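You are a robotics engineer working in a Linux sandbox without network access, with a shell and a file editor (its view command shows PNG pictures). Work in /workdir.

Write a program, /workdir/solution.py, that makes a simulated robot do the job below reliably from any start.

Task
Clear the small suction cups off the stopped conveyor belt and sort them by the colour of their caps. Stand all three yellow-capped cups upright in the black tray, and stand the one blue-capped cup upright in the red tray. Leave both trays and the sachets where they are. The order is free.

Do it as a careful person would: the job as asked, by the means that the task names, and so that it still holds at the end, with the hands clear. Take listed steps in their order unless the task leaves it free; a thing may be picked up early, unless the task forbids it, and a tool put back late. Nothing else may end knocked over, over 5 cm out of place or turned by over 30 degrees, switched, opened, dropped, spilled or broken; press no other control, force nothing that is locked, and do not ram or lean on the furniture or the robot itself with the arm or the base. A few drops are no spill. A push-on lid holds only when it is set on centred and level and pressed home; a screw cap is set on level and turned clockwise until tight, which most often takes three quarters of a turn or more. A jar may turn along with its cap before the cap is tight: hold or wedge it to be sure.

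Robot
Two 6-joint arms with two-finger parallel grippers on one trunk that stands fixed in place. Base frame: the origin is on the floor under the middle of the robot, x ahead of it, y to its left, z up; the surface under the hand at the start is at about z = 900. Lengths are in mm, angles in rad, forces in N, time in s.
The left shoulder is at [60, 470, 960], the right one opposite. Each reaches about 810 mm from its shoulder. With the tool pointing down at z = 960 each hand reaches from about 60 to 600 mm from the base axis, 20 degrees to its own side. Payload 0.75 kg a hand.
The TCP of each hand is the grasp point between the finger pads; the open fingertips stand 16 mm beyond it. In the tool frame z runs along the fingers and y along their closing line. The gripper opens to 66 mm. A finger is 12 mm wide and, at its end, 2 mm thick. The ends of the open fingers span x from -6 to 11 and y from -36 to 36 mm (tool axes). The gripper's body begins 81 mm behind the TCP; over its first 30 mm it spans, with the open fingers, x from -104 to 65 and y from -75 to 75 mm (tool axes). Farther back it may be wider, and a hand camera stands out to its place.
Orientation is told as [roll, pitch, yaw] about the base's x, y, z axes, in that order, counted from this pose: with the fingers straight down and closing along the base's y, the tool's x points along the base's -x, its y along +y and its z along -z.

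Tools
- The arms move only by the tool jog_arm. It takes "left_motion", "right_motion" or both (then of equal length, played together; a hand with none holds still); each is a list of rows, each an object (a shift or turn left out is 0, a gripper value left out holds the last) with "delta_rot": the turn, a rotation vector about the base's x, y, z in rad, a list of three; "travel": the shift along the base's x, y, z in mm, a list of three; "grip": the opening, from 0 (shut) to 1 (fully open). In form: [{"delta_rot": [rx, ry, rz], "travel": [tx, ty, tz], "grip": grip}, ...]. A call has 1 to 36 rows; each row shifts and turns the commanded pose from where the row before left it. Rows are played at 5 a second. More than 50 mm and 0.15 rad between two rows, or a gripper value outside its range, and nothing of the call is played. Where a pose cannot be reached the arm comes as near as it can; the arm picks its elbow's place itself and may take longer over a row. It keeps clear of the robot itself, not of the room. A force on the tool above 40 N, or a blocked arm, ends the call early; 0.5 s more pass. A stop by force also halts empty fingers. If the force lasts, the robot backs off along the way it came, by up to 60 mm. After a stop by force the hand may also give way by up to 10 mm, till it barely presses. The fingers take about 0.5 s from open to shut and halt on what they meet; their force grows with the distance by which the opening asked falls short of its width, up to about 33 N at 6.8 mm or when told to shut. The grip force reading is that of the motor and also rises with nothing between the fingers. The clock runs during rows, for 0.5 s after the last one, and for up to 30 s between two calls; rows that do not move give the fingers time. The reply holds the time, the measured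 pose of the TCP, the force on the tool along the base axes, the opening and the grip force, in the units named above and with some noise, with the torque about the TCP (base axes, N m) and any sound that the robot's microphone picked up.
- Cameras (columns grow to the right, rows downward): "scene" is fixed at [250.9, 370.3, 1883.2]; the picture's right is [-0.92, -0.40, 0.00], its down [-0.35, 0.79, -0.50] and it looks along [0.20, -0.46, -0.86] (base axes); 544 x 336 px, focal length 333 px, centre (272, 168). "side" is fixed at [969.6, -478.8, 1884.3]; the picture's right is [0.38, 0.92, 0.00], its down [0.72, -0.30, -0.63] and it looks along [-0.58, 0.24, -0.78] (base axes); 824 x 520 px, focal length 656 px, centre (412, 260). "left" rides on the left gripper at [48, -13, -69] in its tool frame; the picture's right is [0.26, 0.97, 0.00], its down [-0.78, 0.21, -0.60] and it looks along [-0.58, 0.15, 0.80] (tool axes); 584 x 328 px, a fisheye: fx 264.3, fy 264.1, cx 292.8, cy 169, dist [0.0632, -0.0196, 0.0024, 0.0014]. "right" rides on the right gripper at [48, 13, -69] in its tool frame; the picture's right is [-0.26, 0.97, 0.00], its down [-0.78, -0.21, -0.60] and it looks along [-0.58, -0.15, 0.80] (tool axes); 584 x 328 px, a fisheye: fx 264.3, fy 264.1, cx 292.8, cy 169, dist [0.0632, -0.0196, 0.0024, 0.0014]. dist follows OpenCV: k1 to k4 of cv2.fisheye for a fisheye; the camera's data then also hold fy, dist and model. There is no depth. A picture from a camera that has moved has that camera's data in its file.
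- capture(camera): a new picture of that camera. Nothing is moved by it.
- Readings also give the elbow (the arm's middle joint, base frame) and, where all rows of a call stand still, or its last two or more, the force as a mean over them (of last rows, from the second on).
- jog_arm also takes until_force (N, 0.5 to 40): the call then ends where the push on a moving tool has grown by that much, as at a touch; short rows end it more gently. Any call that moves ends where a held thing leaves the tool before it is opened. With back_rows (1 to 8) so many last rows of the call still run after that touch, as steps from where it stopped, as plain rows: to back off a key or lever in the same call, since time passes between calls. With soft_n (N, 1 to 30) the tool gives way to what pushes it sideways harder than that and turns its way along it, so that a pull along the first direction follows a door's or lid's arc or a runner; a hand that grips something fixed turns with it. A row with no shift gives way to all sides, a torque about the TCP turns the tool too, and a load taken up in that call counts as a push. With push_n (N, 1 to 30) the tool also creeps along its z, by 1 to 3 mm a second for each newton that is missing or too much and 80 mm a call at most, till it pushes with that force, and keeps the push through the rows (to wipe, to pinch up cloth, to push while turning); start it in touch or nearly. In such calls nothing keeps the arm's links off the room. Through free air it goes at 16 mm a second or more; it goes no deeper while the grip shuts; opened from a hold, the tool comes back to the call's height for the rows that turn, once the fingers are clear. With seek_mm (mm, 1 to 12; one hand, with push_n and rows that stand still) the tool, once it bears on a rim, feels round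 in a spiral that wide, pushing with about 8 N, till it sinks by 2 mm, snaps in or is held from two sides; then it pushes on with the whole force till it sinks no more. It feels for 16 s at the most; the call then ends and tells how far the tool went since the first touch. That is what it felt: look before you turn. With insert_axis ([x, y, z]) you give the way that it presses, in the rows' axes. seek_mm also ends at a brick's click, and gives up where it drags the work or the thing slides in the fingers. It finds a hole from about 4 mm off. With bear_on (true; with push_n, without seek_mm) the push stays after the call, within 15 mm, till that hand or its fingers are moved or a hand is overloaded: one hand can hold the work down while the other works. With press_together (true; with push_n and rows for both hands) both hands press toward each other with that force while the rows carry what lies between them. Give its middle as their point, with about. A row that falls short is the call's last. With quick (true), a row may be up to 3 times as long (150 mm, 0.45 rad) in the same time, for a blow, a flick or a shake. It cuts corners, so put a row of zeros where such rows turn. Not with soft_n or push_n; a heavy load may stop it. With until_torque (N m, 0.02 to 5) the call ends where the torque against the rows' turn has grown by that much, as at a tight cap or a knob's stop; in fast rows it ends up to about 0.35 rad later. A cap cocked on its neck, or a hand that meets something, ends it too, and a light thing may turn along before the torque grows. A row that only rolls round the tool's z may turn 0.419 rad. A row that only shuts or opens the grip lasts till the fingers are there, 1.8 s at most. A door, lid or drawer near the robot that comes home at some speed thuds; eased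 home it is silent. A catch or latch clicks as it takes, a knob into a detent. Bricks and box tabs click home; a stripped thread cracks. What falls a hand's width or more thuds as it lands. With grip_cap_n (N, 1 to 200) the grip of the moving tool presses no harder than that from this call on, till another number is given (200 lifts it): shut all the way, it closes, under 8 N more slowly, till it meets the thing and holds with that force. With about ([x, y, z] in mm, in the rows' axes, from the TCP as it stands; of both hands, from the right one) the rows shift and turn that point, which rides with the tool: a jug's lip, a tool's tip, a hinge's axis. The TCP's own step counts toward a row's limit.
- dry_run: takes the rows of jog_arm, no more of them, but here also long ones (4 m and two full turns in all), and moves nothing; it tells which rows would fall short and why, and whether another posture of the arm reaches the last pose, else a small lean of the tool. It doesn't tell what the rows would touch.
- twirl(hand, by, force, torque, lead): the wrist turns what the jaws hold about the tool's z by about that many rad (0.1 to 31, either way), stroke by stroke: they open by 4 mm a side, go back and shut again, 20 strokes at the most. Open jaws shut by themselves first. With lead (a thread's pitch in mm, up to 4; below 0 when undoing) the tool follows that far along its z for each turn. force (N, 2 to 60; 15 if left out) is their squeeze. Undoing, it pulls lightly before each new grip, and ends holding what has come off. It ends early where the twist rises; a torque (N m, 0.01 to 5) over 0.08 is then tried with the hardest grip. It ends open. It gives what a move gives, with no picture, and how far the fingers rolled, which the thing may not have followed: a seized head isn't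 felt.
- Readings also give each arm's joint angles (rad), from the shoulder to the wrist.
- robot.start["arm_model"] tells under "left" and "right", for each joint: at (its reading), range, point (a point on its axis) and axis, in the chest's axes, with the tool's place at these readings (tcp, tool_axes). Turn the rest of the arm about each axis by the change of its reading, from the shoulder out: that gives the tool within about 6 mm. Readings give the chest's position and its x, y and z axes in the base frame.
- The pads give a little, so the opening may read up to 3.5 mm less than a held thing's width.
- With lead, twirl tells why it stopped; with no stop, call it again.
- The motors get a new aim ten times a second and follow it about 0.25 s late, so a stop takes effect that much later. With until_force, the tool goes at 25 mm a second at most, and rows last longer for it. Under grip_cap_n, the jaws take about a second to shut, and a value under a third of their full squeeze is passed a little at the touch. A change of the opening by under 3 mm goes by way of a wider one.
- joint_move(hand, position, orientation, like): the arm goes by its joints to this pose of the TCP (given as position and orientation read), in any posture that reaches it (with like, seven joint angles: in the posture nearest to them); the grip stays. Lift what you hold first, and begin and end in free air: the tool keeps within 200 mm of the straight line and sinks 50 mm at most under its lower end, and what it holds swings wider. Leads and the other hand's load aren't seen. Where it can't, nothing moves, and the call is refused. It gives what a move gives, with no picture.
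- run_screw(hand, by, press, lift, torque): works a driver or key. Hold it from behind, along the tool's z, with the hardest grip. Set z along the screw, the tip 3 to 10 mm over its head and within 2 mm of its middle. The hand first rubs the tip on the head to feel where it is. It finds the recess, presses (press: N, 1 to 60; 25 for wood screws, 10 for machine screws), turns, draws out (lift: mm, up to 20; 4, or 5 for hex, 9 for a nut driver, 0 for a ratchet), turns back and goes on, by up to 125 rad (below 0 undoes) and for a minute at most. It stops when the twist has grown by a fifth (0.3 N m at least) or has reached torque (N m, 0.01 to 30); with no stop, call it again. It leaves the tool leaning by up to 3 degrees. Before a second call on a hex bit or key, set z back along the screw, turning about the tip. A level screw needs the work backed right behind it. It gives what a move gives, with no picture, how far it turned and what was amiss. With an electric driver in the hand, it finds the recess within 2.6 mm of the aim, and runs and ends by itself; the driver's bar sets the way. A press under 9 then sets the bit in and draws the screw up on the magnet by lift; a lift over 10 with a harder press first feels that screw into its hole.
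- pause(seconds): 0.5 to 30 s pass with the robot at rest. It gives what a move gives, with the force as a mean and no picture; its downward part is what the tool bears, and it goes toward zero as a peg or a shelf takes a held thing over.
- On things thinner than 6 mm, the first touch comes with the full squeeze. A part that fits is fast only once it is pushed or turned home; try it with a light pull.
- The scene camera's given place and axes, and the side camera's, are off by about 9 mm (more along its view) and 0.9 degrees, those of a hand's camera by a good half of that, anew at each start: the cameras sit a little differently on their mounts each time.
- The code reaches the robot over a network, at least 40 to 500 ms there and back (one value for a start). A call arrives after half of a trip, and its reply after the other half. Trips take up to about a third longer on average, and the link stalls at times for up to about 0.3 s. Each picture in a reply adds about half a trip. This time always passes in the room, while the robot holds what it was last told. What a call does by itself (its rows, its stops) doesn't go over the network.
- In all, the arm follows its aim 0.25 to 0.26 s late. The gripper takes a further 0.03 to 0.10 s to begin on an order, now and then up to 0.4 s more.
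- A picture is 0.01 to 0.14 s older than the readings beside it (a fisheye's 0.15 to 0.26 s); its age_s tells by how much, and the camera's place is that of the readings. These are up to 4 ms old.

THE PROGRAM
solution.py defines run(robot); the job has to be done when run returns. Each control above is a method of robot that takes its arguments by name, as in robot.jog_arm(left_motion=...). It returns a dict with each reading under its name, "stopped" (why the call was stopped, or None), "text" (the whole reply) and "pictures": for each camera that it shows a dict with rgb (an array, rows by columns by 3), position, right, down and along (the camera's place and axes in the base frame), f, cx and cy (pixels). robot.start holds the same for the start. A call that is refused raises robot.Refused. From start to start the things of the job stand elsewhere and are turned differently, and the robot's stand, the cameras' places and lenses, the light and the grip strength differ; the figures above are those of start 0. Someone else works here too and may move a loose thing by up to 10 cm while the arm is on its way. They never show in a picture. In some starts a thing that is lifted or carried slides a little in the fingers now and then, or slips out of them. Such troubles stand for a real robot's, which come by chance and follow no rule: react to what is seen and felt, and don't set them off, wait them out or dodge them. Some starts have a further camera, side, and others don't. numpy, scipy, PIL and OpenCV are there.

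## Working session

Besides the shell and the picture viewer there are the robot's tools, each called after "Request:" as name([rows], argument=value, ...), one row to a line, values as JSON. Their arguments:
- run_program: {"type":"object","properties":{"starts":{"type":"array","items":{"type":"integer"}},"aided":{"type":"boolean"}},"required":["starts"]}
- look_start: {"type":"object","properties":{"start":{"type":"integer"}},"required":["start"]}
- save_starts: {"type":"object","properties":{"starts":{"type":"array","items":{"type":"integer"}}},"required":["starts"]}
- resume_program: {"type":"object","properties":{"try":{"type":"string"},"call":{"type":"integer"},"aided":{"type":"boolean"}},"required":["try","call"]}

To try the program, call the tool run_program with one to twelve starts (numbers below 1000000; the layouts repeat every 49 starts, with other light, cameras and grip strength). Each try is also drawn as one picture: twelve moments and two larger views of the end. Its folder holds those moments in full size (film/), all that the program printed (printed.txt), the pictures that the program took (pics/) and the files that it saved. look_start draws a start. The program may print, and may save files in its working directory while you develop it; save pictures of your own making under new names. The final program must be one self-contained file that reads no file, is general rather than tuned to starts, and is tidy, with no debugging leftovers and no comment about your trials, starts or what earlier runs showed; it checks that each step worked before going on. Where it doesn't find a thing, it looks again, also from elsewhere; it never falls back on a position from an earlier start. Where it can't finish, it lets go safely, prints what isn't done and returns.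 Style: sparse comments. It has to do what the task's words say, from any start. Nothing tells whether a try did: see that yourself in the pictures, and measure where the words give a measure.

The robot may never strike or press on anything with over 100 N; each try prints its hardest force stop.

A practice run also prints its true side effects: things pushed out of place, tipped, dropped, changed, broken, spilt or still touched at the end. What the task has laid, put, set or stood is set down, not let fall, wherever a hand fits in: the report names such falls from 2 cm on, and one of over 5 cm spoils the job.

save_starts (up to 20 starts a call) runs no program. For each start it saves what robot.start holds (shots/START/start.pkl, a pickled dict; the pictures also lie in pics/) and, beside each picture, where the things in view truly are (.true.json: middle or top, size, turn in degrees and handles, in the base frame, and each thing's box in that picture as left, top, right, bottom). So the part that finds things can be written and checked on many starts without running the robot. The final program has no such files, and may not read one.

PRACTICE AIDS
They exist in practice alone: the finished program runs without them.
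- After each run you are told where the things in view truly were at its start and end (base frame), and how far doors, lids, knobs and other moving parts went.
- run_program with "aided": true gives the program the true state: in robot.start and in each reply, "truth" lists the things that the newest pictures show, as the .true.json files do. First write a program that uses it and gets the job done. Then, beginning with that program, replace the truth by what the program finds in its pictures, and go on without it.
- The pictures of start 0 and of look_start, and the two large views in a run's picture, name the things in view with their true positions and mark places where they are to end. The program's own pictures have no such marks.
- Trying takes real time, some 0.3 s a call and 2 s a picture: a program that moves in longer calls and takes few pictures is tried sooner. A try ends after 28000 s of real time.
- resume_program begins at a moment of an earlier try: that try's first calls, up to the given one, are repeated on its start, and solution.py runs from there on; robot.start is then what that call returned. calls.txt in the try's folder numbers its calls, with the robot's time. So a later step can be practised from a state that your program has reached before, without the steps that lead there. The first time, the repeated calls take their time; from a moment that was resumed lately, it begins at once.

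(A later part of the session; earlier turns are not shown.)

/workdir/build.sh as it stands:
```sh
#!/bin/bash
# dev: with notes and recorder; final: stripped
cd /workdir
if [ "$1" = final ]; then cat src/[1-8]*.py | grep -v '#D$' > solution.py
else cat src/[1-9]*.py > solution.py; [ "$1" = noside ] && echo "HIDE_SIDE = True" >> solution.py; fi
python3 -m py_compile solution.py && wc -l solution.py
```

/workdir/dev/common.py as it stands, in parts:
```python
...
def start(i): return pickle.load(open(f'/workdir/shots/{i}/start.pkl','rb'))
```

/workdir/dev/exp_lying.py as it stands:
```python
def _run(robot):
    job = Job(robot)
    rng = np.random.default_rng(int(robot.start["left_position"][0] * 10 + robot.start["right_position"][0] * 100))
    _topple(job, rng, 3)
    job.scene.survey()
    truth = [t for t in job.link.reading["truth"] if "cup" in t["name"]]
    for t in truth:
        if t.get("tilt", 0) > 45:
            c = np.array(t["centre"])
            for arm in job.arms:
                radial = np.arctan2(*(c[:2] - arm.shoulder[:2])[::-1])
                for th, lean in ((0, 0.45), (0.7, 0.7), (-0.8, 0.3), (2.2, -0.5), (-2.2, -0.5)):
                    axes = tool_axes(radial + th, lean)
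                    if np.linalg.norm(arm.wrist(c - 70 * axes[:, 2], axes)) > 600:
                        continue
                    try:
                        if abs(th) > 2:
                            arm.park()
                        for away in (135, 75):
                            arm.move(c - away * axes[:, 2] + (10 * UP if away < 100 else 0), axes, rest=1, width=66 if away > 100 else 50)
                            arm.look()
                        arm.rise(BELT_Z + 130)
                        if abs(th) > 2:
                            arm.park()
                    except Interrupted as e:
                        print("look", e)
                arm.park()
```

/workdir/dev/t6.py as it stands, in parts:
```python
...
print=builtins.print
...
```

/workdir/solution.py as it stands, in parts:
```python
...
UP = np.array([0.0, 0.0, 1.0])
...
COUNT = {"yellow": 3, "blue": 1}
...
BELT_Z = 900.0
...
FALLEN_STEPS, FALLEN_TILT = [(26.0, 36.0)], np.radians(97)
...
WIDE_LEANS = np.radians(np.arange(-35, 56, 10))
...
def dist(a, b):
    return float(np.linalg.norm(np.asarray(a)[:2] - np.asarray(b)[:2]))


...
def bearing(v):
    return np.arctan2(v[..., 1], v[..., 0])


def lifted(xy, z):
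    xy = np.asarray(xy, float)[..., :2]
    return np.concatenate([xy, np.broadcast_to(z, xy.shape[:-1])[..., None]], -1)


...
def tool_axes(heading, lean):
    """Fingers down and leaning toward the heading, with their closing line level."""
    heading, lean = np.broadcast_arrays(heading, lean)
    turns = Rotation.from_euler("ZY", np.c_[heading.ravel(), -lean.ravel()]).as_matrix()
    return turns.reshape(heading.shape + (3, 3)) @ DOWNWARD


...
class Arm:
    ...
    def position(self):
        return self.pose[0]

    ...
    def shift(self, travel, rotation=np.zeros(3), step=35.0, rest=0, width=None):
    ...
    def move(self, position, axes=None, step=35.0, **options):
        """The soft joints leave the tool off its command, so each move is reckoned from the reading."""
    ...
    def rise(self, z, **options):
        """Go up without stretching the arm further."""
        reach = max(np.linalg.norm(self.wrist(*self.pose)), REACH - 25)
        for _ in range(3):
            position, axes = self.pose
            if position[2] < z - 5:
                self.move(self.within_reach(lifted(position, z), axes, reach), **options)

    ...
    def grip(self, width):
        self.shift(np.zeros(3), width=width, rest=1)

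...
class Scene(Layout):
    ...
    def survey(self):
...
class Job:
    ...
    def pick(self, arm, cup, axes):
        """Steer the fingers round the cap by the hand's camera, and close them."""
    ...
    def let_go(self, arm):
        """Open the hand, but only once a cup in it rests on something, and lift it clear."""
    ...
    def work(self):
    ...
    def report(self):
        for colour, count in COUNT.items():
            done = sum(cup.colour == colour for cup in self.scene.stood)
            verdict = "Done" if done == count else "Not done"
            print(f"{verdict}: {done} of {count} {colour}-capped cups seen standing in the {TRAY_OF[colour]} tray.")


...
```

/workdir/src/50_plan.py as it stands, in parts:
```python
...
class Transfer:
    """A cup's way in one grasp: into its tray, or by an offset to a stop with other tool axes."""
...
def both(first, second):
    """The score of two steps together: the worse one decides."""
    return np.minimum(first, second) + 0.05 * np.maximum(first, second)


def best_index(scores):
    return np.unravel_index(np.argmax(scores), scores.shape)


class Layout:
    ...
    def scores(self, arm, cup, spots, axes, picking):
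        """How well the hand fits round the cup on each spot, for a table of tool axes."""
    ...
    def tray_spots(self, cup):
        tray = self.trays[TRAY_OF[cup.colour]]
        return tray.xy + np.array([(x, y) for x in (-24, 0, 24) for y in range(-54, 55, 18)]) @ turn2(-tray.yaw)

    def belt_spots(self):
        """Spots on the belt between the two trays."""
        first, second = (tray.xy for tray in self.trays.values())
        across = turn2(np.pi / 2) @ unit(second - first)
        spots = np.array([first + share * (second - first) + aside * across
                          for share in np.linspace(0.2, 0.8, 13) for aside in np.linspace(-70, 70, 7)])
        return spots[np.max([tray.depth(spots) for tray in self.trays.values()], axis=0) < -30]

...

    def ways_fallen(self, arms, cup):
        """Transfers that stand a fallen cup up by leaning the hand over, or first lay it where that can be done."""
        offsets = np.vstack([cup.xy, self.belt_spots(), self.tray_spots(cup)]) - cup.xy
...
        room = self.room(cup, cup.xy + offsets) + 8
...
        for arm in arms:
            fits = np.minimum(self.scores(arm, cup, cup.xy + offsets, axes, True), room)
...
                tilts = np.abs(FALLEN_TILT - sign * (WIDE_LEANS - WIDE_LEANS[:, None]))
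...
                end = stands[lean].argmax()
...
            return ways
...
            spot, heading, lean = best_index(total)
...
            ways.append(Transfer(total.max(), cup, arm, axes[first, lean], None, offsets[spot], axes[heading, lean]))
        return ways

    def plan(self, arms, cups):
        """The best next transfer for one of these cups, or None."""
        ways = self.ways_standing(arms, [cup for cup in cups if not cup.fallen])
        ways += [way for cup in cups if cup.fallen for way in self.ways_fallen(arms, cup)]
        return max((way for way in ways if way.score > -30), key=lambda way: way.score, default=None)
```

```bash
cd /workdir && python3 - <<'EOF'
p='src/50_plan.py'; s=open(p).read()
a=s.index('    def ways_fallen('); b=s.index('    def plan(')
s=s[:a]+'''    def ways_fallen(self, arms, cup):
        """Transfers that stand a fallen cup up by leaning the hand over, or first lay it where that can be done."""
        offsets = np.vstack([cup.xy, self.belt_spots(), self.tray_spots(cup)]) - cup.xy
        turns = np.radians(np.arange(0, 360, 15))[:, None]
        axes = tool_axes(cup.heading + turns, WIDE_LEANS)
        room = self.room(cup, cup.xy + offsets) + 8
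        ways, grasps, onward = [], [], -99
        for arm in arms:
            fits = np.minimum(self.scores(arm, cup, cup.xy + offsets, axes, True), room + 99 * (offsets == 0).all(1)[:, None, None])
            for sign, flip in ((1, 0), (-1, len(turns) // 2)):
                # The closing fingers line up a cup that lies a little askew.
                skew = np.arccos(sign * np.cos(turns))
                picks = fits[0] - 20 * skew - 99 * (skew > 0.6)
                tilts = np.abs(FALLEN_TILT - sign * (WIDE_LEANS - WIDE_LEANS[:, None]))
                stands = fits.max(axis=(0, 1)) - 6 * tilts - 99 * (tilts > 0.5)
                onward = np.maximum(onward, np.roll(both(fits, stands.max(axis=1)).max(axis=2), flip, axis=1))
                grasps.append((arm, fits, picks, flip))
                total = both(picks, stands.max(axis=1))
                first, lean = best_index(total)
                end = stands[lean].argmax()
                spot, heading = best_index(fits[..., end])
                ways.append(Transfer(total.max(), cup, arm, axes[first, lean], None, offsets[spot], axes[heading, end]))
        if any(way.score > 3 for way in ways):
            return ways
        for arm, fits, picks, flip in grasps:
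            total = both(both(fits, picks.max(axis=0)), np.roll(onward, flip, axis=1)[..., None]) - 4
            spot, heading, lean = best_index(total)
            first = picks[:, lean].argmax()
            ways.append(Transfer(total.max(), cup, arm, axes[first, lean], None, offsets[spot], axes[heading, lean]))
        return ways

'''+s[b:]
s=s.replace('''        room = self.room(cup, cup.xy + offsets) + 8
        ways, grasps''','''        room = self.room(cup, cup.xy + offsets) + 8
        room[0] = 99
        ways, grasps''').replace(', room + 99 * (offsets == 0).all(1)[:, None, None])',', room)')
open(p,'w').write(s)
EOF
cat > dev/knock.py <<'EOF'


def _topple(job, rng, count):
    done = []
    for _ in range(count):
        job.scene.survey()
        todo = [c for c in job.scene.cups if not any(dist(c.xy, d) < 60 for d in done)]
        if not todo:
            break
        t = job.scene.plan(job.arms, [todo[rng.integers(len(todo))]])
        if t is None or t.score < 0:
            continue
        arm = t.arm
        try:
            job.pick(arm, t.cup, t.axes)
            arm.rise(BELT_Z + 110, step=15)
            tilt = np.arccos(-t.axes[2, 2])
            spots = np.vstack([job.scene.belt_spots()] * 2 + [job.scene.tray_spots(replace(t.cup, colour=c))[6:15] for c in COUNT])
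            spots = spots[(job.scene.room(t.cup, spots)[:, 0, 0] > 12) & (np.linalg.norm(spots - arm.shoulder[:2], axis=1) < 660)]
            spot = spots[rng.integers(len(spots))]
            done.append(spot)
            axes = tool_axes(bearing(spot - arm.shoulder[:2]) + rng.uniform(-0.7, 0.7), 0.9)
            arm.move(lifted(spot, BELT_Z + 120), axes)
            roll = rng.choice([-1, 1]) * rng.uniform(1.9, 2.3)
            arm.shift(np.zeros(3), roll * axes[:, 2])
            arm.shift((BELT_Z + 75 - arm.position[2]) * UP, step=15)
            arm.grip(50)
            arm.shift(70 * UP)
            arm.shift(np.zeros(3), -roll * axes[:, 2])
        except Interrupted as e:
            print("knock", e)
            job.scene.failed.append(t.cup)
            job.let_go(arm)


def _run(robot):
    job = Job(robot)
    _topple(job, np.random.default_rng(int(robot.start["left_position"][0] * 10 + robot.start["right_position"][0] * 100)), 2)
    print("toppled:", [(t["centre"], t["tilt"]) for t in job.link.reading["truth"] if "cup" in t["name"] and t["tilt"] > 20])
    job.scene.failed = []
    job.work()
    job.report()
EOF
cd dev; python3 -W ignore t6.py fallen | grep 'STUCK\|worst -' ; cd ..; ./build.sh dev && cat dev/knock.py >> solution.py && python3 -m py_compile solution.py
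```

```text
 5 [672.  94.] h111 |Uyl s-14 l55 t-29 R[482.  41.]l-35 n5 worst -14 6s
 8 [647. -15.] h175 |Uyr s-9 l55 t-16 R[ 518. -105.]l-35 n6 worst -9 7s
11 [608. -17.] h-0 |Fyr s-9 l45 t-12 R[473.  82.]l45 |Uyl s6 l-25 t94 R[468.  59.]l45 n7 worst -9 10s
22 [526.  68.] h-108 |Ubr s14 l45 t28 R[516. -43.]l-35 n6 worst -1 4s
23 [550.  44.] h51 |Fyr s-10 l45 t6 R[442.  90.]l45 |Uyl s17 l-25 t87 R[556.  67.]l45 n7 worst -10 14s
29 [510.  60.] h2 |Fbl s-4 l35 t53 R[475. -57.]l35 |Ubr s15 l-25 t-94 R[483. -13.]l45 n7 worst -8 7s
34 [654. -61.] h134 STUCK n4 worst 13 6s
40 [611.  80.] h70 |Uyl s-3 l45 t-55 R[431. 189.]l-35 n6 worst -3 11s
44 [640. -65.] h-87 |Uyr s-11 l55 t36 R[ 487. -201.]l-35 n5 worst -11 9s
47 [574. -74.] h91 |Fyr s-9 l35 t46 R[430.  53.]l35 |Uyl s17 l-25 t117 R[547.   7.]l45 n7 worst -9 13s
48 [610. -21.] h34 |Fyr s-5 l45 t-6 R[509.  72.]l45 |Uyl s12 l35 t-69 R[521. 140.]l-35 n8 worst -5 9s
1258 solution.py
```

Request:
run_program(starts=[249,251,252,258], aided=true)

```text
start 249: the program ran to its end; ended at 480 s after 310 calls; force stops 0; side effects: none; picture: runs/014_start249/film.png
truly, at the start (base frame, mm): yellow-capped suction cup middle [543.0, 20.0, 921.0], turned -128.0 degrees; black parts tray top [553.0, -171.0, 904.0], turned 11.0 degrees; yellow-capped suction cup middle [481.0, 119.0, 921.0], turned -180.0 degrees; yellow-capped suction cup middle [582.0, 154.0, 921.0], turned 84.0 degrees; blue-capped suction cup middle [504.0, 176.0, 921.0], turned 78.0 degrees; red hold tray top [500.0, 310.0, 904.0], turned 90.0 degrees; conveyor belt middle [505.0, -806.0, 871.0], slid to 0.0 (shut 0.0, open 4.0); red hold tray middle [500.0, 310.0, 914.0], turned 90.0 degrees; weed killer sachet middle [420.0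, 420.0, 903.0], turned -172.0 degrees; weed killer sachet middle [467.0, -1074.0, 903.0], turned -9.0 degrees
truly, at the end (base frame, mm): yellow-capped suction cup middle [534.0, -178.0, 925.0], turned -176.0 degrees; black parts tray top [553.0, -171.0, 904.0], turned 11.0 degrees; yellow-capped suction cup middle [537.0, -118.0, 925.0], turned -107.0 degrees; yellow-capped suction cup middle [563.0, -205.0, 925.0], turned 44.0 degrees; blue-capped suction cup middle [499.0, 316.0, 925.0], turned 84.0 degrees; red hold tray top [500.0, 310.0, 904.0], turned 90.0 degrees; weed killer sachet middle [420.0, 420.0, 903.0], turned -172.0 degrees; red hold tray middle [500.0, 310.0, 914.0], turned 90.0 degrees; black parts tray middle [553.0, -171.0, 914.0], turned 11.0 degrees; weed killer sachet middle [435.0, 620.0, 903.0], turned 166.0 degrees
truly, parts that move: conveyor belt slides from 0 (shut) to 4 (open) mm: 0 at the start, 0 to 0 on the way, 0 at the end; belt direction switch turns from 0 (shut) to 60 (open) degrees: 0 at the start, 0 to 0 on the way, 0 at the end; belt speed switch turns from 0 (shut) to 60 (open) degrees: 0 at the start, 0 to 0 on the way, 0 at the end; emergency stop slides from 0 (shut) to 8 (open) mm: 0 at the start, 0 to 0 on the way, 0 at the end; count reset button slides from 0 (shut) to 4 (open) mm: -0 at the start, -0 to -0 on the way, -0 at the end; main switch turns from 0 (shut) to 90 (open) degrees: 90 at the start, 90 to 90 on the way, 90 at the end; check scale tare button slides from 0 (shut) to 2 (open) mm: -0 at the start, -0 to -0 on the way, -0 at the end
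knock the yellow cup has moved
toppled: [([533.0, 60.0, 915.0], 97)]
Looking again: the blue cup lies on its side.
Looking again: the blue cup stands after all.
Looking again: the blue cup lies on its side.
Done: 3 of 3 yellow-capped cups seen standing in the black tray.
Done: 1 of 1 blue-capped cups seen standing in the red tray.

start 251: the program ran to its end; ended at 1237 s after 873 calls; force stops 0; side effects: cup tipped; cup was dropped, not set down; yellow-capped suction cup was let fall 7 cm into its place; picture: runs/014_start251/film.png
truly, at the start (base frame, mm): yellow-capped suction cup middle [540.0, -74.0, 921.0], turned -170.0 degrees; black parts tray top [500.0, -200.0, 904.0], turned 90.0 degrees; yellow-capped suction cup middle [483.0, -32.0, 921.0], turned -170.0 degrees; yellow-capped suction cup middle [592.0, 14.0, 921.0], turned -171.0 degrees; blue-capped suction cup middle [494.0, 74.0, 921.0], turned -168.0 degrees; red hold tray top [482.0, 213.0, 904.0], turned 98.0 degrees; black parts tray middle [500.0, -200.0, 914.0], turned 90.0 degrees; red hold tray middle [482.0, 213.0, 914.0], turned 98.0 degrees; weed killer sachet middle [420.0, 370.0, 903.0], turned -172.0 degrees
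truly, at the end (base frame, mm): yellow-capped suction cup middle [454.0, -50.0, 915.0], turned -154.0 degrees; black parts tray top [501.0, -199.0, 904.0], turned 90.0 degrees; yellow-capped suction cup middle [483.0, -32.0, 921.0], turned -170.0 degrees; yellow-capped suction cup middle [552.0, -205.0, 925.0], turned -21.0 degrees; blue-capped suction cup middle [483.0, 209.0, 925.0], turned 144.0 degrees; red hold tray top [482.0, 213.0, 904.0], turned 98.0 degrees; weed killer sachet middle [420.0, 370.0, 903.0], turned -172.0 degrees; red hold tray middle [482.0, 213.0, 914.0], turned 98.0 degrees; black parts tray middle [501.0, -199.0, 914.0], turned 90.0 degrees; weed killer sachet middle [435.0, 570.0, 903.0], turned 166.0 degrees
truly, parts that move: check scale tare button slides from 0 (shut) to 2 (open) mm: -0 at the start, -0 to -0 on the way, -0 at the end; belt direction switch turns from 0 (shut) to 60 (open) degrees: 0 at the start, 0 to 0 on the way, 0 at the end; belt speed switch turns from 0 (shut) to 60 (open) degrees: 0 at the start, 0 to 0 on the way, 0 at the end; emergency stop slides from 0 (shut) to 8 (open) mm: 0 at the start, 0 to 0 on the way, 0 at the end; photo-eye switch turns from 0 (shut) to 60 (open) degrees: 0 at the start, 0 to 0 on the way, 0 at the end; count reset button slides from 0 (shut) to 4 (open) mm: -0 at the start, -0 to -0 on the way, -0 at the end
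toppled: [([454.0, -50.0, 915.0], 97), ([521.0, 15.0, 915.0], 97)]
Looking again: the blue cup lies on its side.
Looking again: the yellow cup is not where it was.
Looking again: the yellow cup is not where it was.
Looking again: the yellow cup is not where it was.
Looking again: the yellow cup is not where it was.
Looking again: the yellow cup lies on its side.
Looking again: the yellow cup is not where it was.
Looking again: the yellow cup is farther out than it seemed.
Looking again: the yellow cup stands after all.
Looking again: the yellow cup stands after all.
Looking again: the yellow cup is not where it was.
Looking again: the yellow cup is not where it was.
Looking again: the yellow cup stands after all.
Looking again: the yellow cup stands after all.
Looking again: the yellow cup stands after all.
Looking again: the yellow cup stands after all.
Looking again: the yellow cup stands after all.
Looking again: the yellow cup stands after all.
Looking again: the yellow cup stands after all.
Not done: 1 of 3 yellow-capped cups seen standing in the black tray.
Done: 1 of 1 blue-capped cups seen standing in the red tray.

start 252: the program ran to its end; ended at 694 s after 522 calls; force stops 0; side effects: blue cup tipped; blue cup was dropped, not set down; blue-capped suction cup was let fall 10 cm into its place; picture: runs/014_start252/film.png
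truly, at the start (base frame, mm): yellow-capped suction cup middle [570.0, -24.0, 921.0], turned 2.0 degrees; black parts tray top [498.0, -228.0, 904.0], turned -10.0 degrees; yellow-capped suction cup middle [512.0, 15.0, 921.0], turned 174.0 degrees; yellow-capped suction cup middle [588.0, 88.0, 921.0], turned 3.0 degrees; blue-capped suction cup middle [481.0, 129.0, 921.0], turned -8.0 degrees; red hold tray top [572.0, 272.0, 904.0], turned 3.0 degrees; weed killer sachet middle [420.0, 370.0, 903.0], turned -172.0 degrees; black parts tray middle [498.0, -228.0, 914.0], turned -10.0 degrees; red hold tray middle [572.0, 272.0, 914.0], turned 3.0 degrees
truly, at the end (base frame, mm): yellow-capped suction cup middle [491.0, -264.0, 925.0], turned -13.0 degrees; black parts tray top [498.0, -228.0, 904.0], turned -10.0 degrees; yellow-capped suction cup middle [509.0, -177.0, 925.0], turned 159.0 degrees; yellow-capped suction cup middle [520.0, -233.0, 925.0], turned 128.0 degrees; blue-capped suction cup middle [584.0, 133.0, 915.0], turned 148.0 degrees; red hold tray top [574.0, 261.0, 904.0], turned 1.0 degrees; weed killer sachet middle [420.0, 370.0, 903.0], turned -172.0 degrees; black parts tray middle [498.0, -228.0, 914.0], turned -10.0 degrees; weed killer sachet middle [435.0, 570.0, 903.0], turned 166.0 degrees; red hold tray middle [574.0, 261.0, 914.0], turned 1.0 degrees
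truly, parts that move: belt direction switch turns from 0 (shut) to 60 (open) degrees: 0 at the start, 0 to 0 on the way, 0 at the end; belt speed switch turns from 0 (shut) to 60 (open) degrees: 0 at the start, 0 to 0 on the way, 0 at the end
toppled: [([584.0, 133.0, 915.0], 97)]
Looking again: the blue cup lies on its side.
Looking again: the blue cup has moved.
Looking again: the blue cup has moved.
Looking again: the blue cup is farther out than it seemed.
Looking again: the blue cup is farther out than it seemed.
Looking again: the blue cup is farther out than it seemed.
Looking again: the blue cup is farther out than it seemed.
Looking again: the blue cup is farther out than it seemed.
Looking again: the blue cup is farther out than it seemed.
Looking again: the blue cup has moved.
Looking again: the blue cup is not where it was.
Looking again: the blue cup has moved.
Looking again: the blue cup is not where it was.
Looking again: the blue cup has moved.
Looking again: the blue cup is not where it was.
Looking again: the blue cup is not where it was.
Looking again: the blue cup is not where it was.
Looking again: the blue cup has moved.
Looking again: the blue cup is not where it was.
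Looking again: the blue cup has moved.
Looking again: the blue cup has moved.
Looking again: the blue cup is not where it was.
Looking again: the blue cup is not where it was.
Looking again: the blue cup has moved.
Looking again: the blue cup has moved.
Done: 3 of 3 yellow-capped cups seen standing in the black tray.
Not done: 0 of 1 blue-capped cups seen standing in the red tray.

start 258: the program ran to its end; ended at 517 s after 341 calls; force stops 0; side effects: none; picture: runs/014_start258/film.png
truly, at the start (base frame, mm): yellow-capped suction cup middle [550.0, -50.0, 921.0], turned 0.0 degrees; black parts tray top [541.0, -230.0, 904.0], turned -39.0 degrees; yellow-capped suction cup middle [474.0, -14.0, 921.0], turned 178.0 degrees; yellow-capped suction cup middle [567.0, 30.0, 921.0], turned 44.0 degrees; blue-capped suction cup middle [501.0, 60.0, 921.0], turned 93.0 degrees; red hold tray top [606.0, 300.0, 904.0], turned -3.0 degrees; black parts tray middle [541.0, -230.0, 914.0], turned -39.0 degrees; weed killer sachet middle [420.0, 370.0, 903.0], turned -172.0 degrees; red hold tray middle [606.0, 300.0, 914.0], turned -3.0 degrees
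truly, at the end (base frame, mm): yellow-capped suction cup middle [571.0, -186.0, 925.0], turned 138.0 degrees; black parts tray top [541.0, -230.0, 904.0], turned -39.0 degrees; yellow-capped suction cup middle [495.0, -263.0, 925.0], turned 168.0 degrees; yellow-capped suction cup middle [538.0, -225.0, 925.0], turned 33.0 degrees; blue-capped suction cup middle [602.0, 306.0, 925.0], turned -159.0 degrees; red hold tray top [606.0, 300.0, 904.0], turned -3.0 degrees; weed killer sachet middle [420.0, 370.0, 903.0], turned -172.0 degrees; weed killer sachet middle [435.0, 570.0, 903.0], turned 166.0 degrees; black parts tray middle [541.0, -230.0, 914.0], turned -39.0 degrees; red hold tray middle [606.0, 300.0, 914.0], turned -3.0 degrees
truly, parts that move: belt direction switch turns from 0 (shut) to 60 (open) degrees: 0 at the start, 0 to 0 on the way, 0 at the end; belt speed switch turns from 0 (shut) to 60 (open) degrees: 0 at the start, 0 to 0 on the way, 0 at the end; check scale tare button slides from 0 (shut) to 2 (open) mm: -0 at the start, -0 to -0 on the way, -0 at the end
toppled: [([516.0, -180.0, 919.0], 97), ([629.0, 155.0, 915.0], 97)]
Looking again: the yellow cup lies on its side.
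Looking again: the blue cup lies on its side.
Looking again: the blue cup is farther out than it seemed.
Done: 3 of 3 yellow-capped cups seen standing in the black tray.
Done: 1 of 1 blue-capped cups seen standing in the red tray.
```

```bash
cd /workdir && ls && wc -l src/*.py && cat build.sh && cat src/10_base.py src/20_fixed.py src/30_hand.py
```

```text
__pycache__
build.sh
dev
pics
runs
shots
solution.py
src
src_v1
src_v2
start0
  130 src/10_base.py
  120 src/20_fixed.py
  119 src/30_hand.py
  119 src/35_cup.py
  178 src/40_arm.py
  178 src/50_plan.py
  175 src/60_scene.py
  185 src/70_job.py
   54 src/99_dev.py
 1258 total
#!/bin/bash
# dev: with notes and recorder; final: stripped
cd /workdir
if [ "$1" = final ]; then cat src/[1-8]*.py | grep -v '#D$' > solution.py
else cat src/[1-9]*.py > solution.py; [ "$1" = noside ] && echo "HIDE_SIDE = True" >> solution.py; fi
python3 -m py_compile solution.py && wc -l solution.py
"""Sort the suction cups on the belt into two trays by the colour of their caps."""
from contextlib import suppress
from dataclasses import dataclass, replace

import cv2
import numpy as np
from scipy.optimize import least_squares
from scipy.spatial.transform import Rotation

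UP = np.array([0.0, 0.0, 1.0])
DOWNWARD = np.diag([-1.0, 1.0, -1.0])
HANDS = ("left", "right")
COUNT = {"yellow": 3, "blue": 1}
TRAY_OF = {"yellow": "black", "blue": "red"}

BELT_Z = 900.0
AREA = ((330.0, 770.0), (-640.0, 640.0))
TRAY_SIZE = {"black": (170.0, 240.0), "red": (140.0, 200.0)}
RIM_HEIGHT, RIM_WIDTH, TRAY_FLOOR = 28.0, 8.0, 4.0
CUP_HEIGHT, SKIRT_RADIUS, CAP_RADIUS, CAP_MIDDLE = 43.0, 18.0, 14.0, 21.0
CAP_SHAPE = [(13.0, -9.5), (14.1, -8.0), (14.1, 6.5), (13.2, 8.0), (7.5, 9.0)]
CUP_STEPS = [(SKIRT_RADIUS, 8.0), (CAP_RADIUS, 30.0), (7.0, CUP_HEIGHT)]
FALLEN_STEPS, FALLEN_TILT = [(26.0, 36.0)], np.radians(97)

UPPER_ARM, FOREARM, HAND_LENGTH, REACH = 306.0, 300.0, 200.0, 590.0
FULL_WIDTH, PICK_WIDTH, RELEASE_WIDTH = 66.0, 50.0, 42.0
HOLD = np.array([1.5, 0.0, 6.0])  # the middle of a held cup in the tool frame
CARRY = 85.0  # a carried cup has to clear the others even when the arm sags
LEANS = np.radians(np.arange(10, 56, 5))
TURNS = np.radians(np.arange(-75, 76, 15))
WIDE_LEANS = np.radians(np.arange(-35, 56, 10))


def unit(v):
    return v / np.linalg.norm(v, axis=-1, keepdims=True)


def dist(a, b):
    return float(np.linalg.norm(np.asarray(a)[:2] - np.asarray(b)[:2]))


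def turn(rotvec):
    return Rotation.from_rotvec(rotvec).as_matrix()


def turn2(angle):
    c, s = np.cos(angle), np.sin(angle)
    return np.array([[c, -s], [s, c]])


def bearing(v):
    return np.arctan2(v[..., 1], v[..., 0])


def lifted(xy, z):
    xy = np.asarray(xy, float)[..., :2]
    return np.concatenate([xy, np.broadcast_to(z, xy.shape[:-1])[..., None]], -1)


def colour_cast(picture):
    """The tint of a camera, from a picture in which most of the room is grey."""
    pixels = np.float32(picture["rgb"])[::3, ::3].reshape(-1, 3)
    level = pixels.mean(axis=1)
    pixels = pixels[(level > 30) & (level < 235) & (np.ptp(pixels, axis=1) < 0.4 * level)]
    return np.median(pixels / pixels.mean(axis=1, keepdims=True), axis=0) if len(pixels) > 100 else 1.0


class View:
    """A picture with its camera; axes holds right, down and along as rows."""

    def __init__(self, picture, cast):
        self.rgb = np.float32(picture["rgb"] / cast)
        self.position = np.array(picture["position"], float)
        axes = np.array([picture[k] for k in ("right", "down", "along")], float)
        u, _, vt = np.linalg.svd(axes)
        self.axes = u @ vt
        self.focal = np.array([picture["f"], picture.get("fy", picture["f"])], float)
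        self.centre = np.array([picture["cx"], picture["cy"]], float) - 0.5
        self.fisheye = np.array(picture["dist"], float) if picture.get("model") == "fisheye" else None

    def _bend(self, angle):
        return angle * np.polyval(np.r_[self.fisheye[::-1], 1.0], angle * angle)

    def project(self, points):
        c = (points - self.position) @ self.axes.T
        if self.fisheye is None:
            return self.centre + self.focal * c[..., :2] / np.maximum(c[..., 2:], 1e-3)
        r = np.linalg.norm(c[..., :2], axis=-1, keepdims=True) + 1e-9
        angle = np.minimum(np.arctan2(r, c[..., 2:]), 1.6)
        return self.centre + self.focal * c[..., :2] * self._bend(angle) / r

    def rays(self, pixels):
        m = (np.asarray(pixels, float) - self.centre) / self.focal
        if self.fisheye is None:
            return unit(lifted(m, 1.0)) @ self.axes
        r = np.linalg.norm(m, axis=-1, keepdims=True) + 1e-9
        table = np.linspace(0, 1.6, 400)
        angle = np.interp(r, self._bend(table), table)
        return np.concatenate([m / r * np.sin(angle), np.cos(angle)], -1) @ self.axes

    def on_plane(self, pixels, z):
        rays = self.rays(pixels)
        return self.position + rays * (z - self.position[2]) / np.minimum(rays[..., 2:], -1e-3)

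    def sample(self, image, points):
        return sample(image, self.project(points))


def sample(image, pixels):
    grid = np.float32(pixels).reshape(-1, pixels.shape[-2], 2)
    values = cv2.remap(np.float32(image), grid, None, cv2.INTER_LINEAR, borderValue=0)
    return values.reshape(pixels.shape[:-1] + image.shape[2:])


def colour_map(rgb, colour):
    """How much of each pixel has that colour, from 0 to 1."""
    r, g, b = np.moveaxis(cv2.GaussianBlur(np.float32(rgb), (0, 0), 0.6), -1, 0)
    if colour == "yellow":
        value = (np.minimum(1.25 * r, g) - b - 3 * np.maximum(r - 1.1 * g, 0)) / (g + 12)
    elif colour == "blue":
        value = (np.minimum(b, 4 * (b - g) + r) - r) / (b + 12) - 0.1
    else:
        value = (r - np.maximum(g, b)) / (r + 12) + 0.1
    return np.clip((value - 0.25) / 0.3, 0, 1)


def log_brightness(rgb):
    return np.log(np.float32(rgb).mean(axis=2) + 10)


@dataclass
class Tray:
    colour: str
    xy: np.ndarray
    yaw: float
    score: float = 0.0

    def local(self, points):
        return (np.asarray(points)[..., :2] - self.xy) @ turn2(self.yaw)

    def depth(self, points):
        """How far points lie inside the outer edge of the rim; negative outside."""
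        over = np.abs(self.local(points)) - np.array(TRAY_SIZE[self.colour]) / 2
        return -np.linalg.norm(np.maximum(over, 0), axis=-1) - np.minimum(over.max(axis=-1), 0)


def plane_grid(area, step, z):
    xs, ys = (np.arange(lo, hi, step) for lo, hi in area)
    return lifted(np.stack(np.meshgrid(xs, ys), -1), z)


def find_caps(view, colour):
    """Places of cap-sized patches of a colour, the most cap-like first."""
    step = 2.0
    grid = plane_grid(AREA, step, BELT_Z + CAP_MIDDLE - 2)
    flat = view.sample(colour_map(view.rgb, colour), grid)
    tint = view.sample(view.rgb, grid)
    found = []
    for _ in range(8):
        smooth = cv2.GaussianBlur(flat, (0, 0), 9 / step)
        _, peak, _, (col, row) = cv2.minMaxLoc(smooth)
        if peak < 0.3:
            break
        spot = grid[row, col]
        ray = unit(spot - view.position)
        half_length = min(9 * np.hypot(*ray[:2]) / -ray[2], 20)
        for _ in range(3):
            offset = grid[..., :2] - spot[:2]
            along = np.clip(offset @ unit(ray[:2]), -half_length, half_length)
            apart = np.linalg.norm(offset - along[..., None] * unit(ray[:2]), axis=-1)
            weight = flat * (apart < CAP_RADIUS + 6)
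            spot = (grid * weight[..., None]).sum(axis=(0, 1)) / weight.sum()
        share = weight.sum() * step ** 2 / (np.pi * CAP_RADIUS ** 2 + 4 * CAP_RADIUS * half_length)
        spill = flat[(apart > CAP_RADIUS + 6) & (apart < CAP_RADIUS + 14)].mean()
        flat[apart < CAP_RADIUS + 7] = 0
        red, green, _ = np.tensordot(weight, tint, 2)
        if share > 0.25 and spill < 0.3 and red < green * (0.96 + 0.15 * share):
            found.append((spot[:2], share))
    return sorted(found, key=lambda item: -item[1])


def edge_field(flat, step):
    """Edge direction as a complex number of doubled angle, near 1 in size on a clear edge."""
    smooth = cv2.GaussianBlur(flat, (0, 0), 1.5 / step)
    gradient = (cv2.Sobel(smooth, cv2.CV_32F, 1, 0) + 1j * cv2.Sobel(smooth, cv2.CV_32F, 0, 1)) / (8 * step)
    return gradient ** 2 / (np.abs(gradient) ** 2 + 0.01 ** 2)


def rim_kernel(size, yaw, step):
    """The band of a tray's rim, its normals' doubled angle, and the face that it encloses."""
    corner, reach = 20.0, np.ceil((np.hypot(*size) / 2 + 20) / step) * step
    local = plane_grid(((-reach, reach + step / 2),) * 2, step, 0)[..., :2] @ turn2(yaw)
    over = np.abs(local) - np.array(size) / 2 + corner
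    outside = np.linalg.norm(np.maximum(over, 0), axis=-1) + np.minimum(over.max(axis=-1), 0) - corner
    normal = np.where(over.max(axis=-1, keepdims=True) > 0, np.maximum(over, 0),
                      over == over.max(axis=-1, keepdims=True)) * np.sign(local)
    band = np.clip((RIM_WIDTH / 2 + 2 - np.abs(outside + RIM_WIDTH / 2)) / step + 0.5, 0, 1)
    face = np.clip(0.5 - outside / step, 0, 1)
    return band / band.sum(), np.exp(2j * (bearing(normal) + yaw)), face


def correlate(image, kernel):
    return cv2.filter2D(np.float32(image), -1, np.float32(kernel), borderType=cv2.BORDER_CONSTANT)


def match_tray(view, layers, colour, area, yaws, step):
    """The best match of a tray whose middle lies in the area; its outline shows at the rim and at the foot."""
    wide = [(lo - 140, hi + 140) for lo, hi in area]
    field = valid = red = 0
    for z in (BELT_Z - 2, BELT_Z + RIM_HEIGHT):
        places = plane_grid(wide, step, z)
        flat, seen, reds = cv2.split(view.sample(layers, places))
        seen = cv2.erode(np.float32(seen > 0.99), np.ones((3, 3))) / 2
        field, valid, red = field + edge_field(flat, step) * seen, valid + seen, red + reds * seen
    towards = view.position - lifted(np.mean(area, axis=1), BELT_Z)
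    parallax = np.clip(towards[:2] / towards[2] * RIM_HEIGHT, -45, 45)
    inner = (slice(int(140 / step), -int(140 / step)),) * 2
    best = None
    for yaw in yaws:
        band, normal, face = rim_kernel(TRAY_SIZE[colour], yaw, step)
        edges = correlate(field.real, band * normal.real) + correlate(field.imag, band * normal.imag)
        edges /= 0.3 + 0.7 * correlate(valid, band)
        redness = correlate(red, face / face.sum()) / (correlate(valid, face / face.sum()) + 0.03)
        if colour == "red":
            score = redness ** 2 * (0.6 + edges) / 1.6
        else:
            foot = cv2.warpAffine(face, np.c_[np.eye(2), parallax / step], face.shape)
            floor, walls = (correlate(flat * seen, part) / (correlate(seen, part) + 1e-3)
                            for part in (face * foot, np.abs(face - foot)))
            score = edges * (1 + 0.2 * np.tanh((floor - walls) / 0.3)) - redness
        _, peak, _, (col, row) = cv2.minMaxLoc(score[inner])
        if best is None or peak > best.score:
            best = Tray(colour, places[inner][row, col, :2], yaw, peak)
    return best


def find_tray(view, visible, colour, near=None, within=130):
    """Find a tray in the visible part of a picture: anywhere, or near where it last stood."""
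    for other in COUNT:
        visible = visible & (cv2.dilate(colour_map(view.rgb, other), np.ones((3, 3))) < 0.5)
    layers = np.dstack([log_brightness(view.rgb), visible, colour_map(view.rgb, "red")])
    if near is None:
        area, yaws = [(lo + 60, hi - 60) for lo, hi in AREA], np.radians(np.arange(0, 180, 6))
        near = match_tray(view, layers, colour, area, yaws, 4.0)
    elif within > 40:
        area, yaws = [(c - within, c + within) for c in near.xy], near.yaw + np.radians(np.arange(-30, 31, 6))
        near = match_tray(view, layers, colour, area, yaws, 4.0)
    within = min(within, 40)
    area, yaws = [(c - within, c + within) for c in near.xy], near.yaw + np.radians(np.arange(-4, 5, 2))
    return match_tray(view, layers, colour, area, yaws, 2.0)


def read_pose(reading, hand):
    axes = Rotation.from_euler("xyz", reading[hand + "_orientation"]).as_matrix() @ DOWNWARD
    return np.array(reading[hand + "_position"], float), axes


def finger_outline(width):
    """Points on the outline of both fingers' ends in the tool frame, and points just inside it."""
    t = np.linspace(0.1, 0.9, 12)[:, None]
    edge, inside = [], []
    for side in (-1, 1):
        back, front = (np.array([x, side * width / 2, 15.5]) for x in (-0.75, 8.85))
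        for start, span, inward in ((back, [-14.8, 4 * side, -40], [1, 0, 0]),
                                    (back, front - back, [0, 0, -1]),
                                    (front + [0, 2 * side, 0], [8, 18 * side, -40], [-1, 0, 0])):
            edge.append(start + t * span)
            inside.append(edge[-1] + inward)
    return np.array(edge), np.array(inside)


def tool_view(picture, pose):
    """A hand camera's picture, with the camera where it is said to be in the tool frame."""
    view = View(picture, 1.0)
    view.position = (view.position - pose[0]) @ pose[1]
    view.axes = view.axes @ pose[1]
    return view


def fit_mount(views, width):
    """Where the hand camera really sits in the tool frame, from the dark fingers in its pictures."""
    view = views[0]
    edge, inside = finger_outline(width)
    pixels = view.project(edge)
    tangent = unit(np.gradient(pixels, axis=1))
    normal = tangent[..., ::-1] * [1, -1]
    normal *= -np.sign(((view.project(inside) - pixels) * normal).sum(axis=-1, keepdims=True))
    edge, normal = edge.reshape(-1, 3), normal.reshape(-1, 2)
    images = [log_brightness(v.rgb) for v in views]

    def contrast(shifts, blur, reach):
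        pixels = view.project(edge - shifts[:, None])
        rises = [sample(image, pixels + reach * normal) - sample(image, pixels - reach * normal)
                 for image in (cv2.GaussianBlur(image, (0, 0), blur) for image in images)]
        return np.tanh(np.array(rises) / 0.8).mean(axis=(0, 2))

    shift = np.zeros(3)
    for step, count, blur, reach in ((1.5, 10, 2.0, 4.0), (0.5, 5, 1.0, 2.0), (0.2, 4, 0.8, 1.5)):
        steps = np.arange(-count, count + 1) * step
        shifts = shift + (np.stack(np.meshgrid(steps, steps, 1.5 * steps), -1).reshape(-1, 3)) @ view.axes
        scores = contrast(shifts, blur, reach)
        shift = shifts[np.argmax(scores)]
    return view.position + shift, scores.max()


def circle(count):
    angles = np.linspace(0, 2 * np.pi, count, endpoint=False)
    return np.c_[np.cos(angles), np.sin(angles)]


def solid(profile, centre, axis):
    """Points on the rings of a turned shape, given as radii and heights over the cup's middle."""
    first = unit(np.cross(axis, [0.36, 0.48, 0.8]))
    ring = circle(32) @ np.array([first, np.cross(axis, first)])
    return np.vstack([centre + radius * ring + height * axis for radius, height in profile])


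def outside(pixels, shape):
    """How far pixels lie outside the convex hull of a shape's pixels; negative inside."""
    directions = circle(180).T
    return (pixels @ directions - (shape @ directions).max(axis=0)).max(axis=1)


def outline(shape, count=60):
    """Evenly spaced points round the convex hull of a shape's pixels, with their outward normals."""
    hull = cv2.convexHull(np.float32(shape))[:, 0].astype(float)
    hull = np.vstack([hull, hull[:1]])
    way = np.r_[0, np.cumsum(np.linalg.norm(np.diff(hull, axis=0), axis=1))]
    places = np.linspace(0, way[-1], count, endpoint=False)
    points = np.c_[np.interp(places, way, hull[:, 0]), np.interp(places, way, hull[:, 1])]
    normals = unit(np.roll(points, -1, 0) - np.roll(points, 1, 0))[:, ::-1] * [1, -1]
    return points, normals * np.sign((normals * (points - points.mean(axis=0))).sum())


def chroma(rgb, colour):
    r, g, b = np.moveaxis(cv2.GaussianBlur(rgb, (0, 0), 0.7), -1, 0)
    return np.maximum(np.minimum(1.25 * r, g) - b if colour == "yellow" else b - r, 0)


def colour_edges(image, shape, share):
    """Where the colour ends near a shape's outline, sought within that share of the shape's radius."""
    points, normals = outline(shape)
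    reach = max(share * np.linalg.norm(points - points.mean(axis=0), axis=1).mean(), 2.0)
    offsets = np.arange(-reach, reach, 0.33)
    places = points[:, None] + offsets[:, None] * normals[:, None]
    inner, outer = (sample(image, places + k * normals[:, None]) for k in (-1.5, 1.5))
    beyond = sample(image, places + 3.5 * normals[:, None])
    in_picture = sample(np.ones_like(image), places + 3.5 * normals[:, None]) > 0.99
    drop = (inner - outer) * in_picture * (beyond < 0.45 * inner)
    best = np.argmax(drop, axis=1)
    rows = np.arange(len(points))
    return places[rows, best][drop[rows, best] > 12]


def fit_cap(view, colour, middle, axis):
    """Fit the cap's outline, starting from a guess; gives the middle and the share of the outline that matches."""
    image = chroma(view.rgb, colour)

    def shape(centre):
        return view.project(solid(CAP_SHAPE, centre, axis))

    for share in (0.6, 0.3, 0.12):
        edges = colour_edges(image, shape(middle), share)
        if len(edges) < 12:
            return middle, 0.0
        middle = least_squares(lambda centre: outside(edges, shape(centre)), middle,
                               loss="cauchy", f_scale=6 * share, xtol=1e-4, max_nfev=20).x
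    slack = 0.7 + 0.012 * np.ptp(edges, axis=0).max()
    return middle, np.sum(np.abs(outside(edges, shape(middle))) < slack) / 60
```

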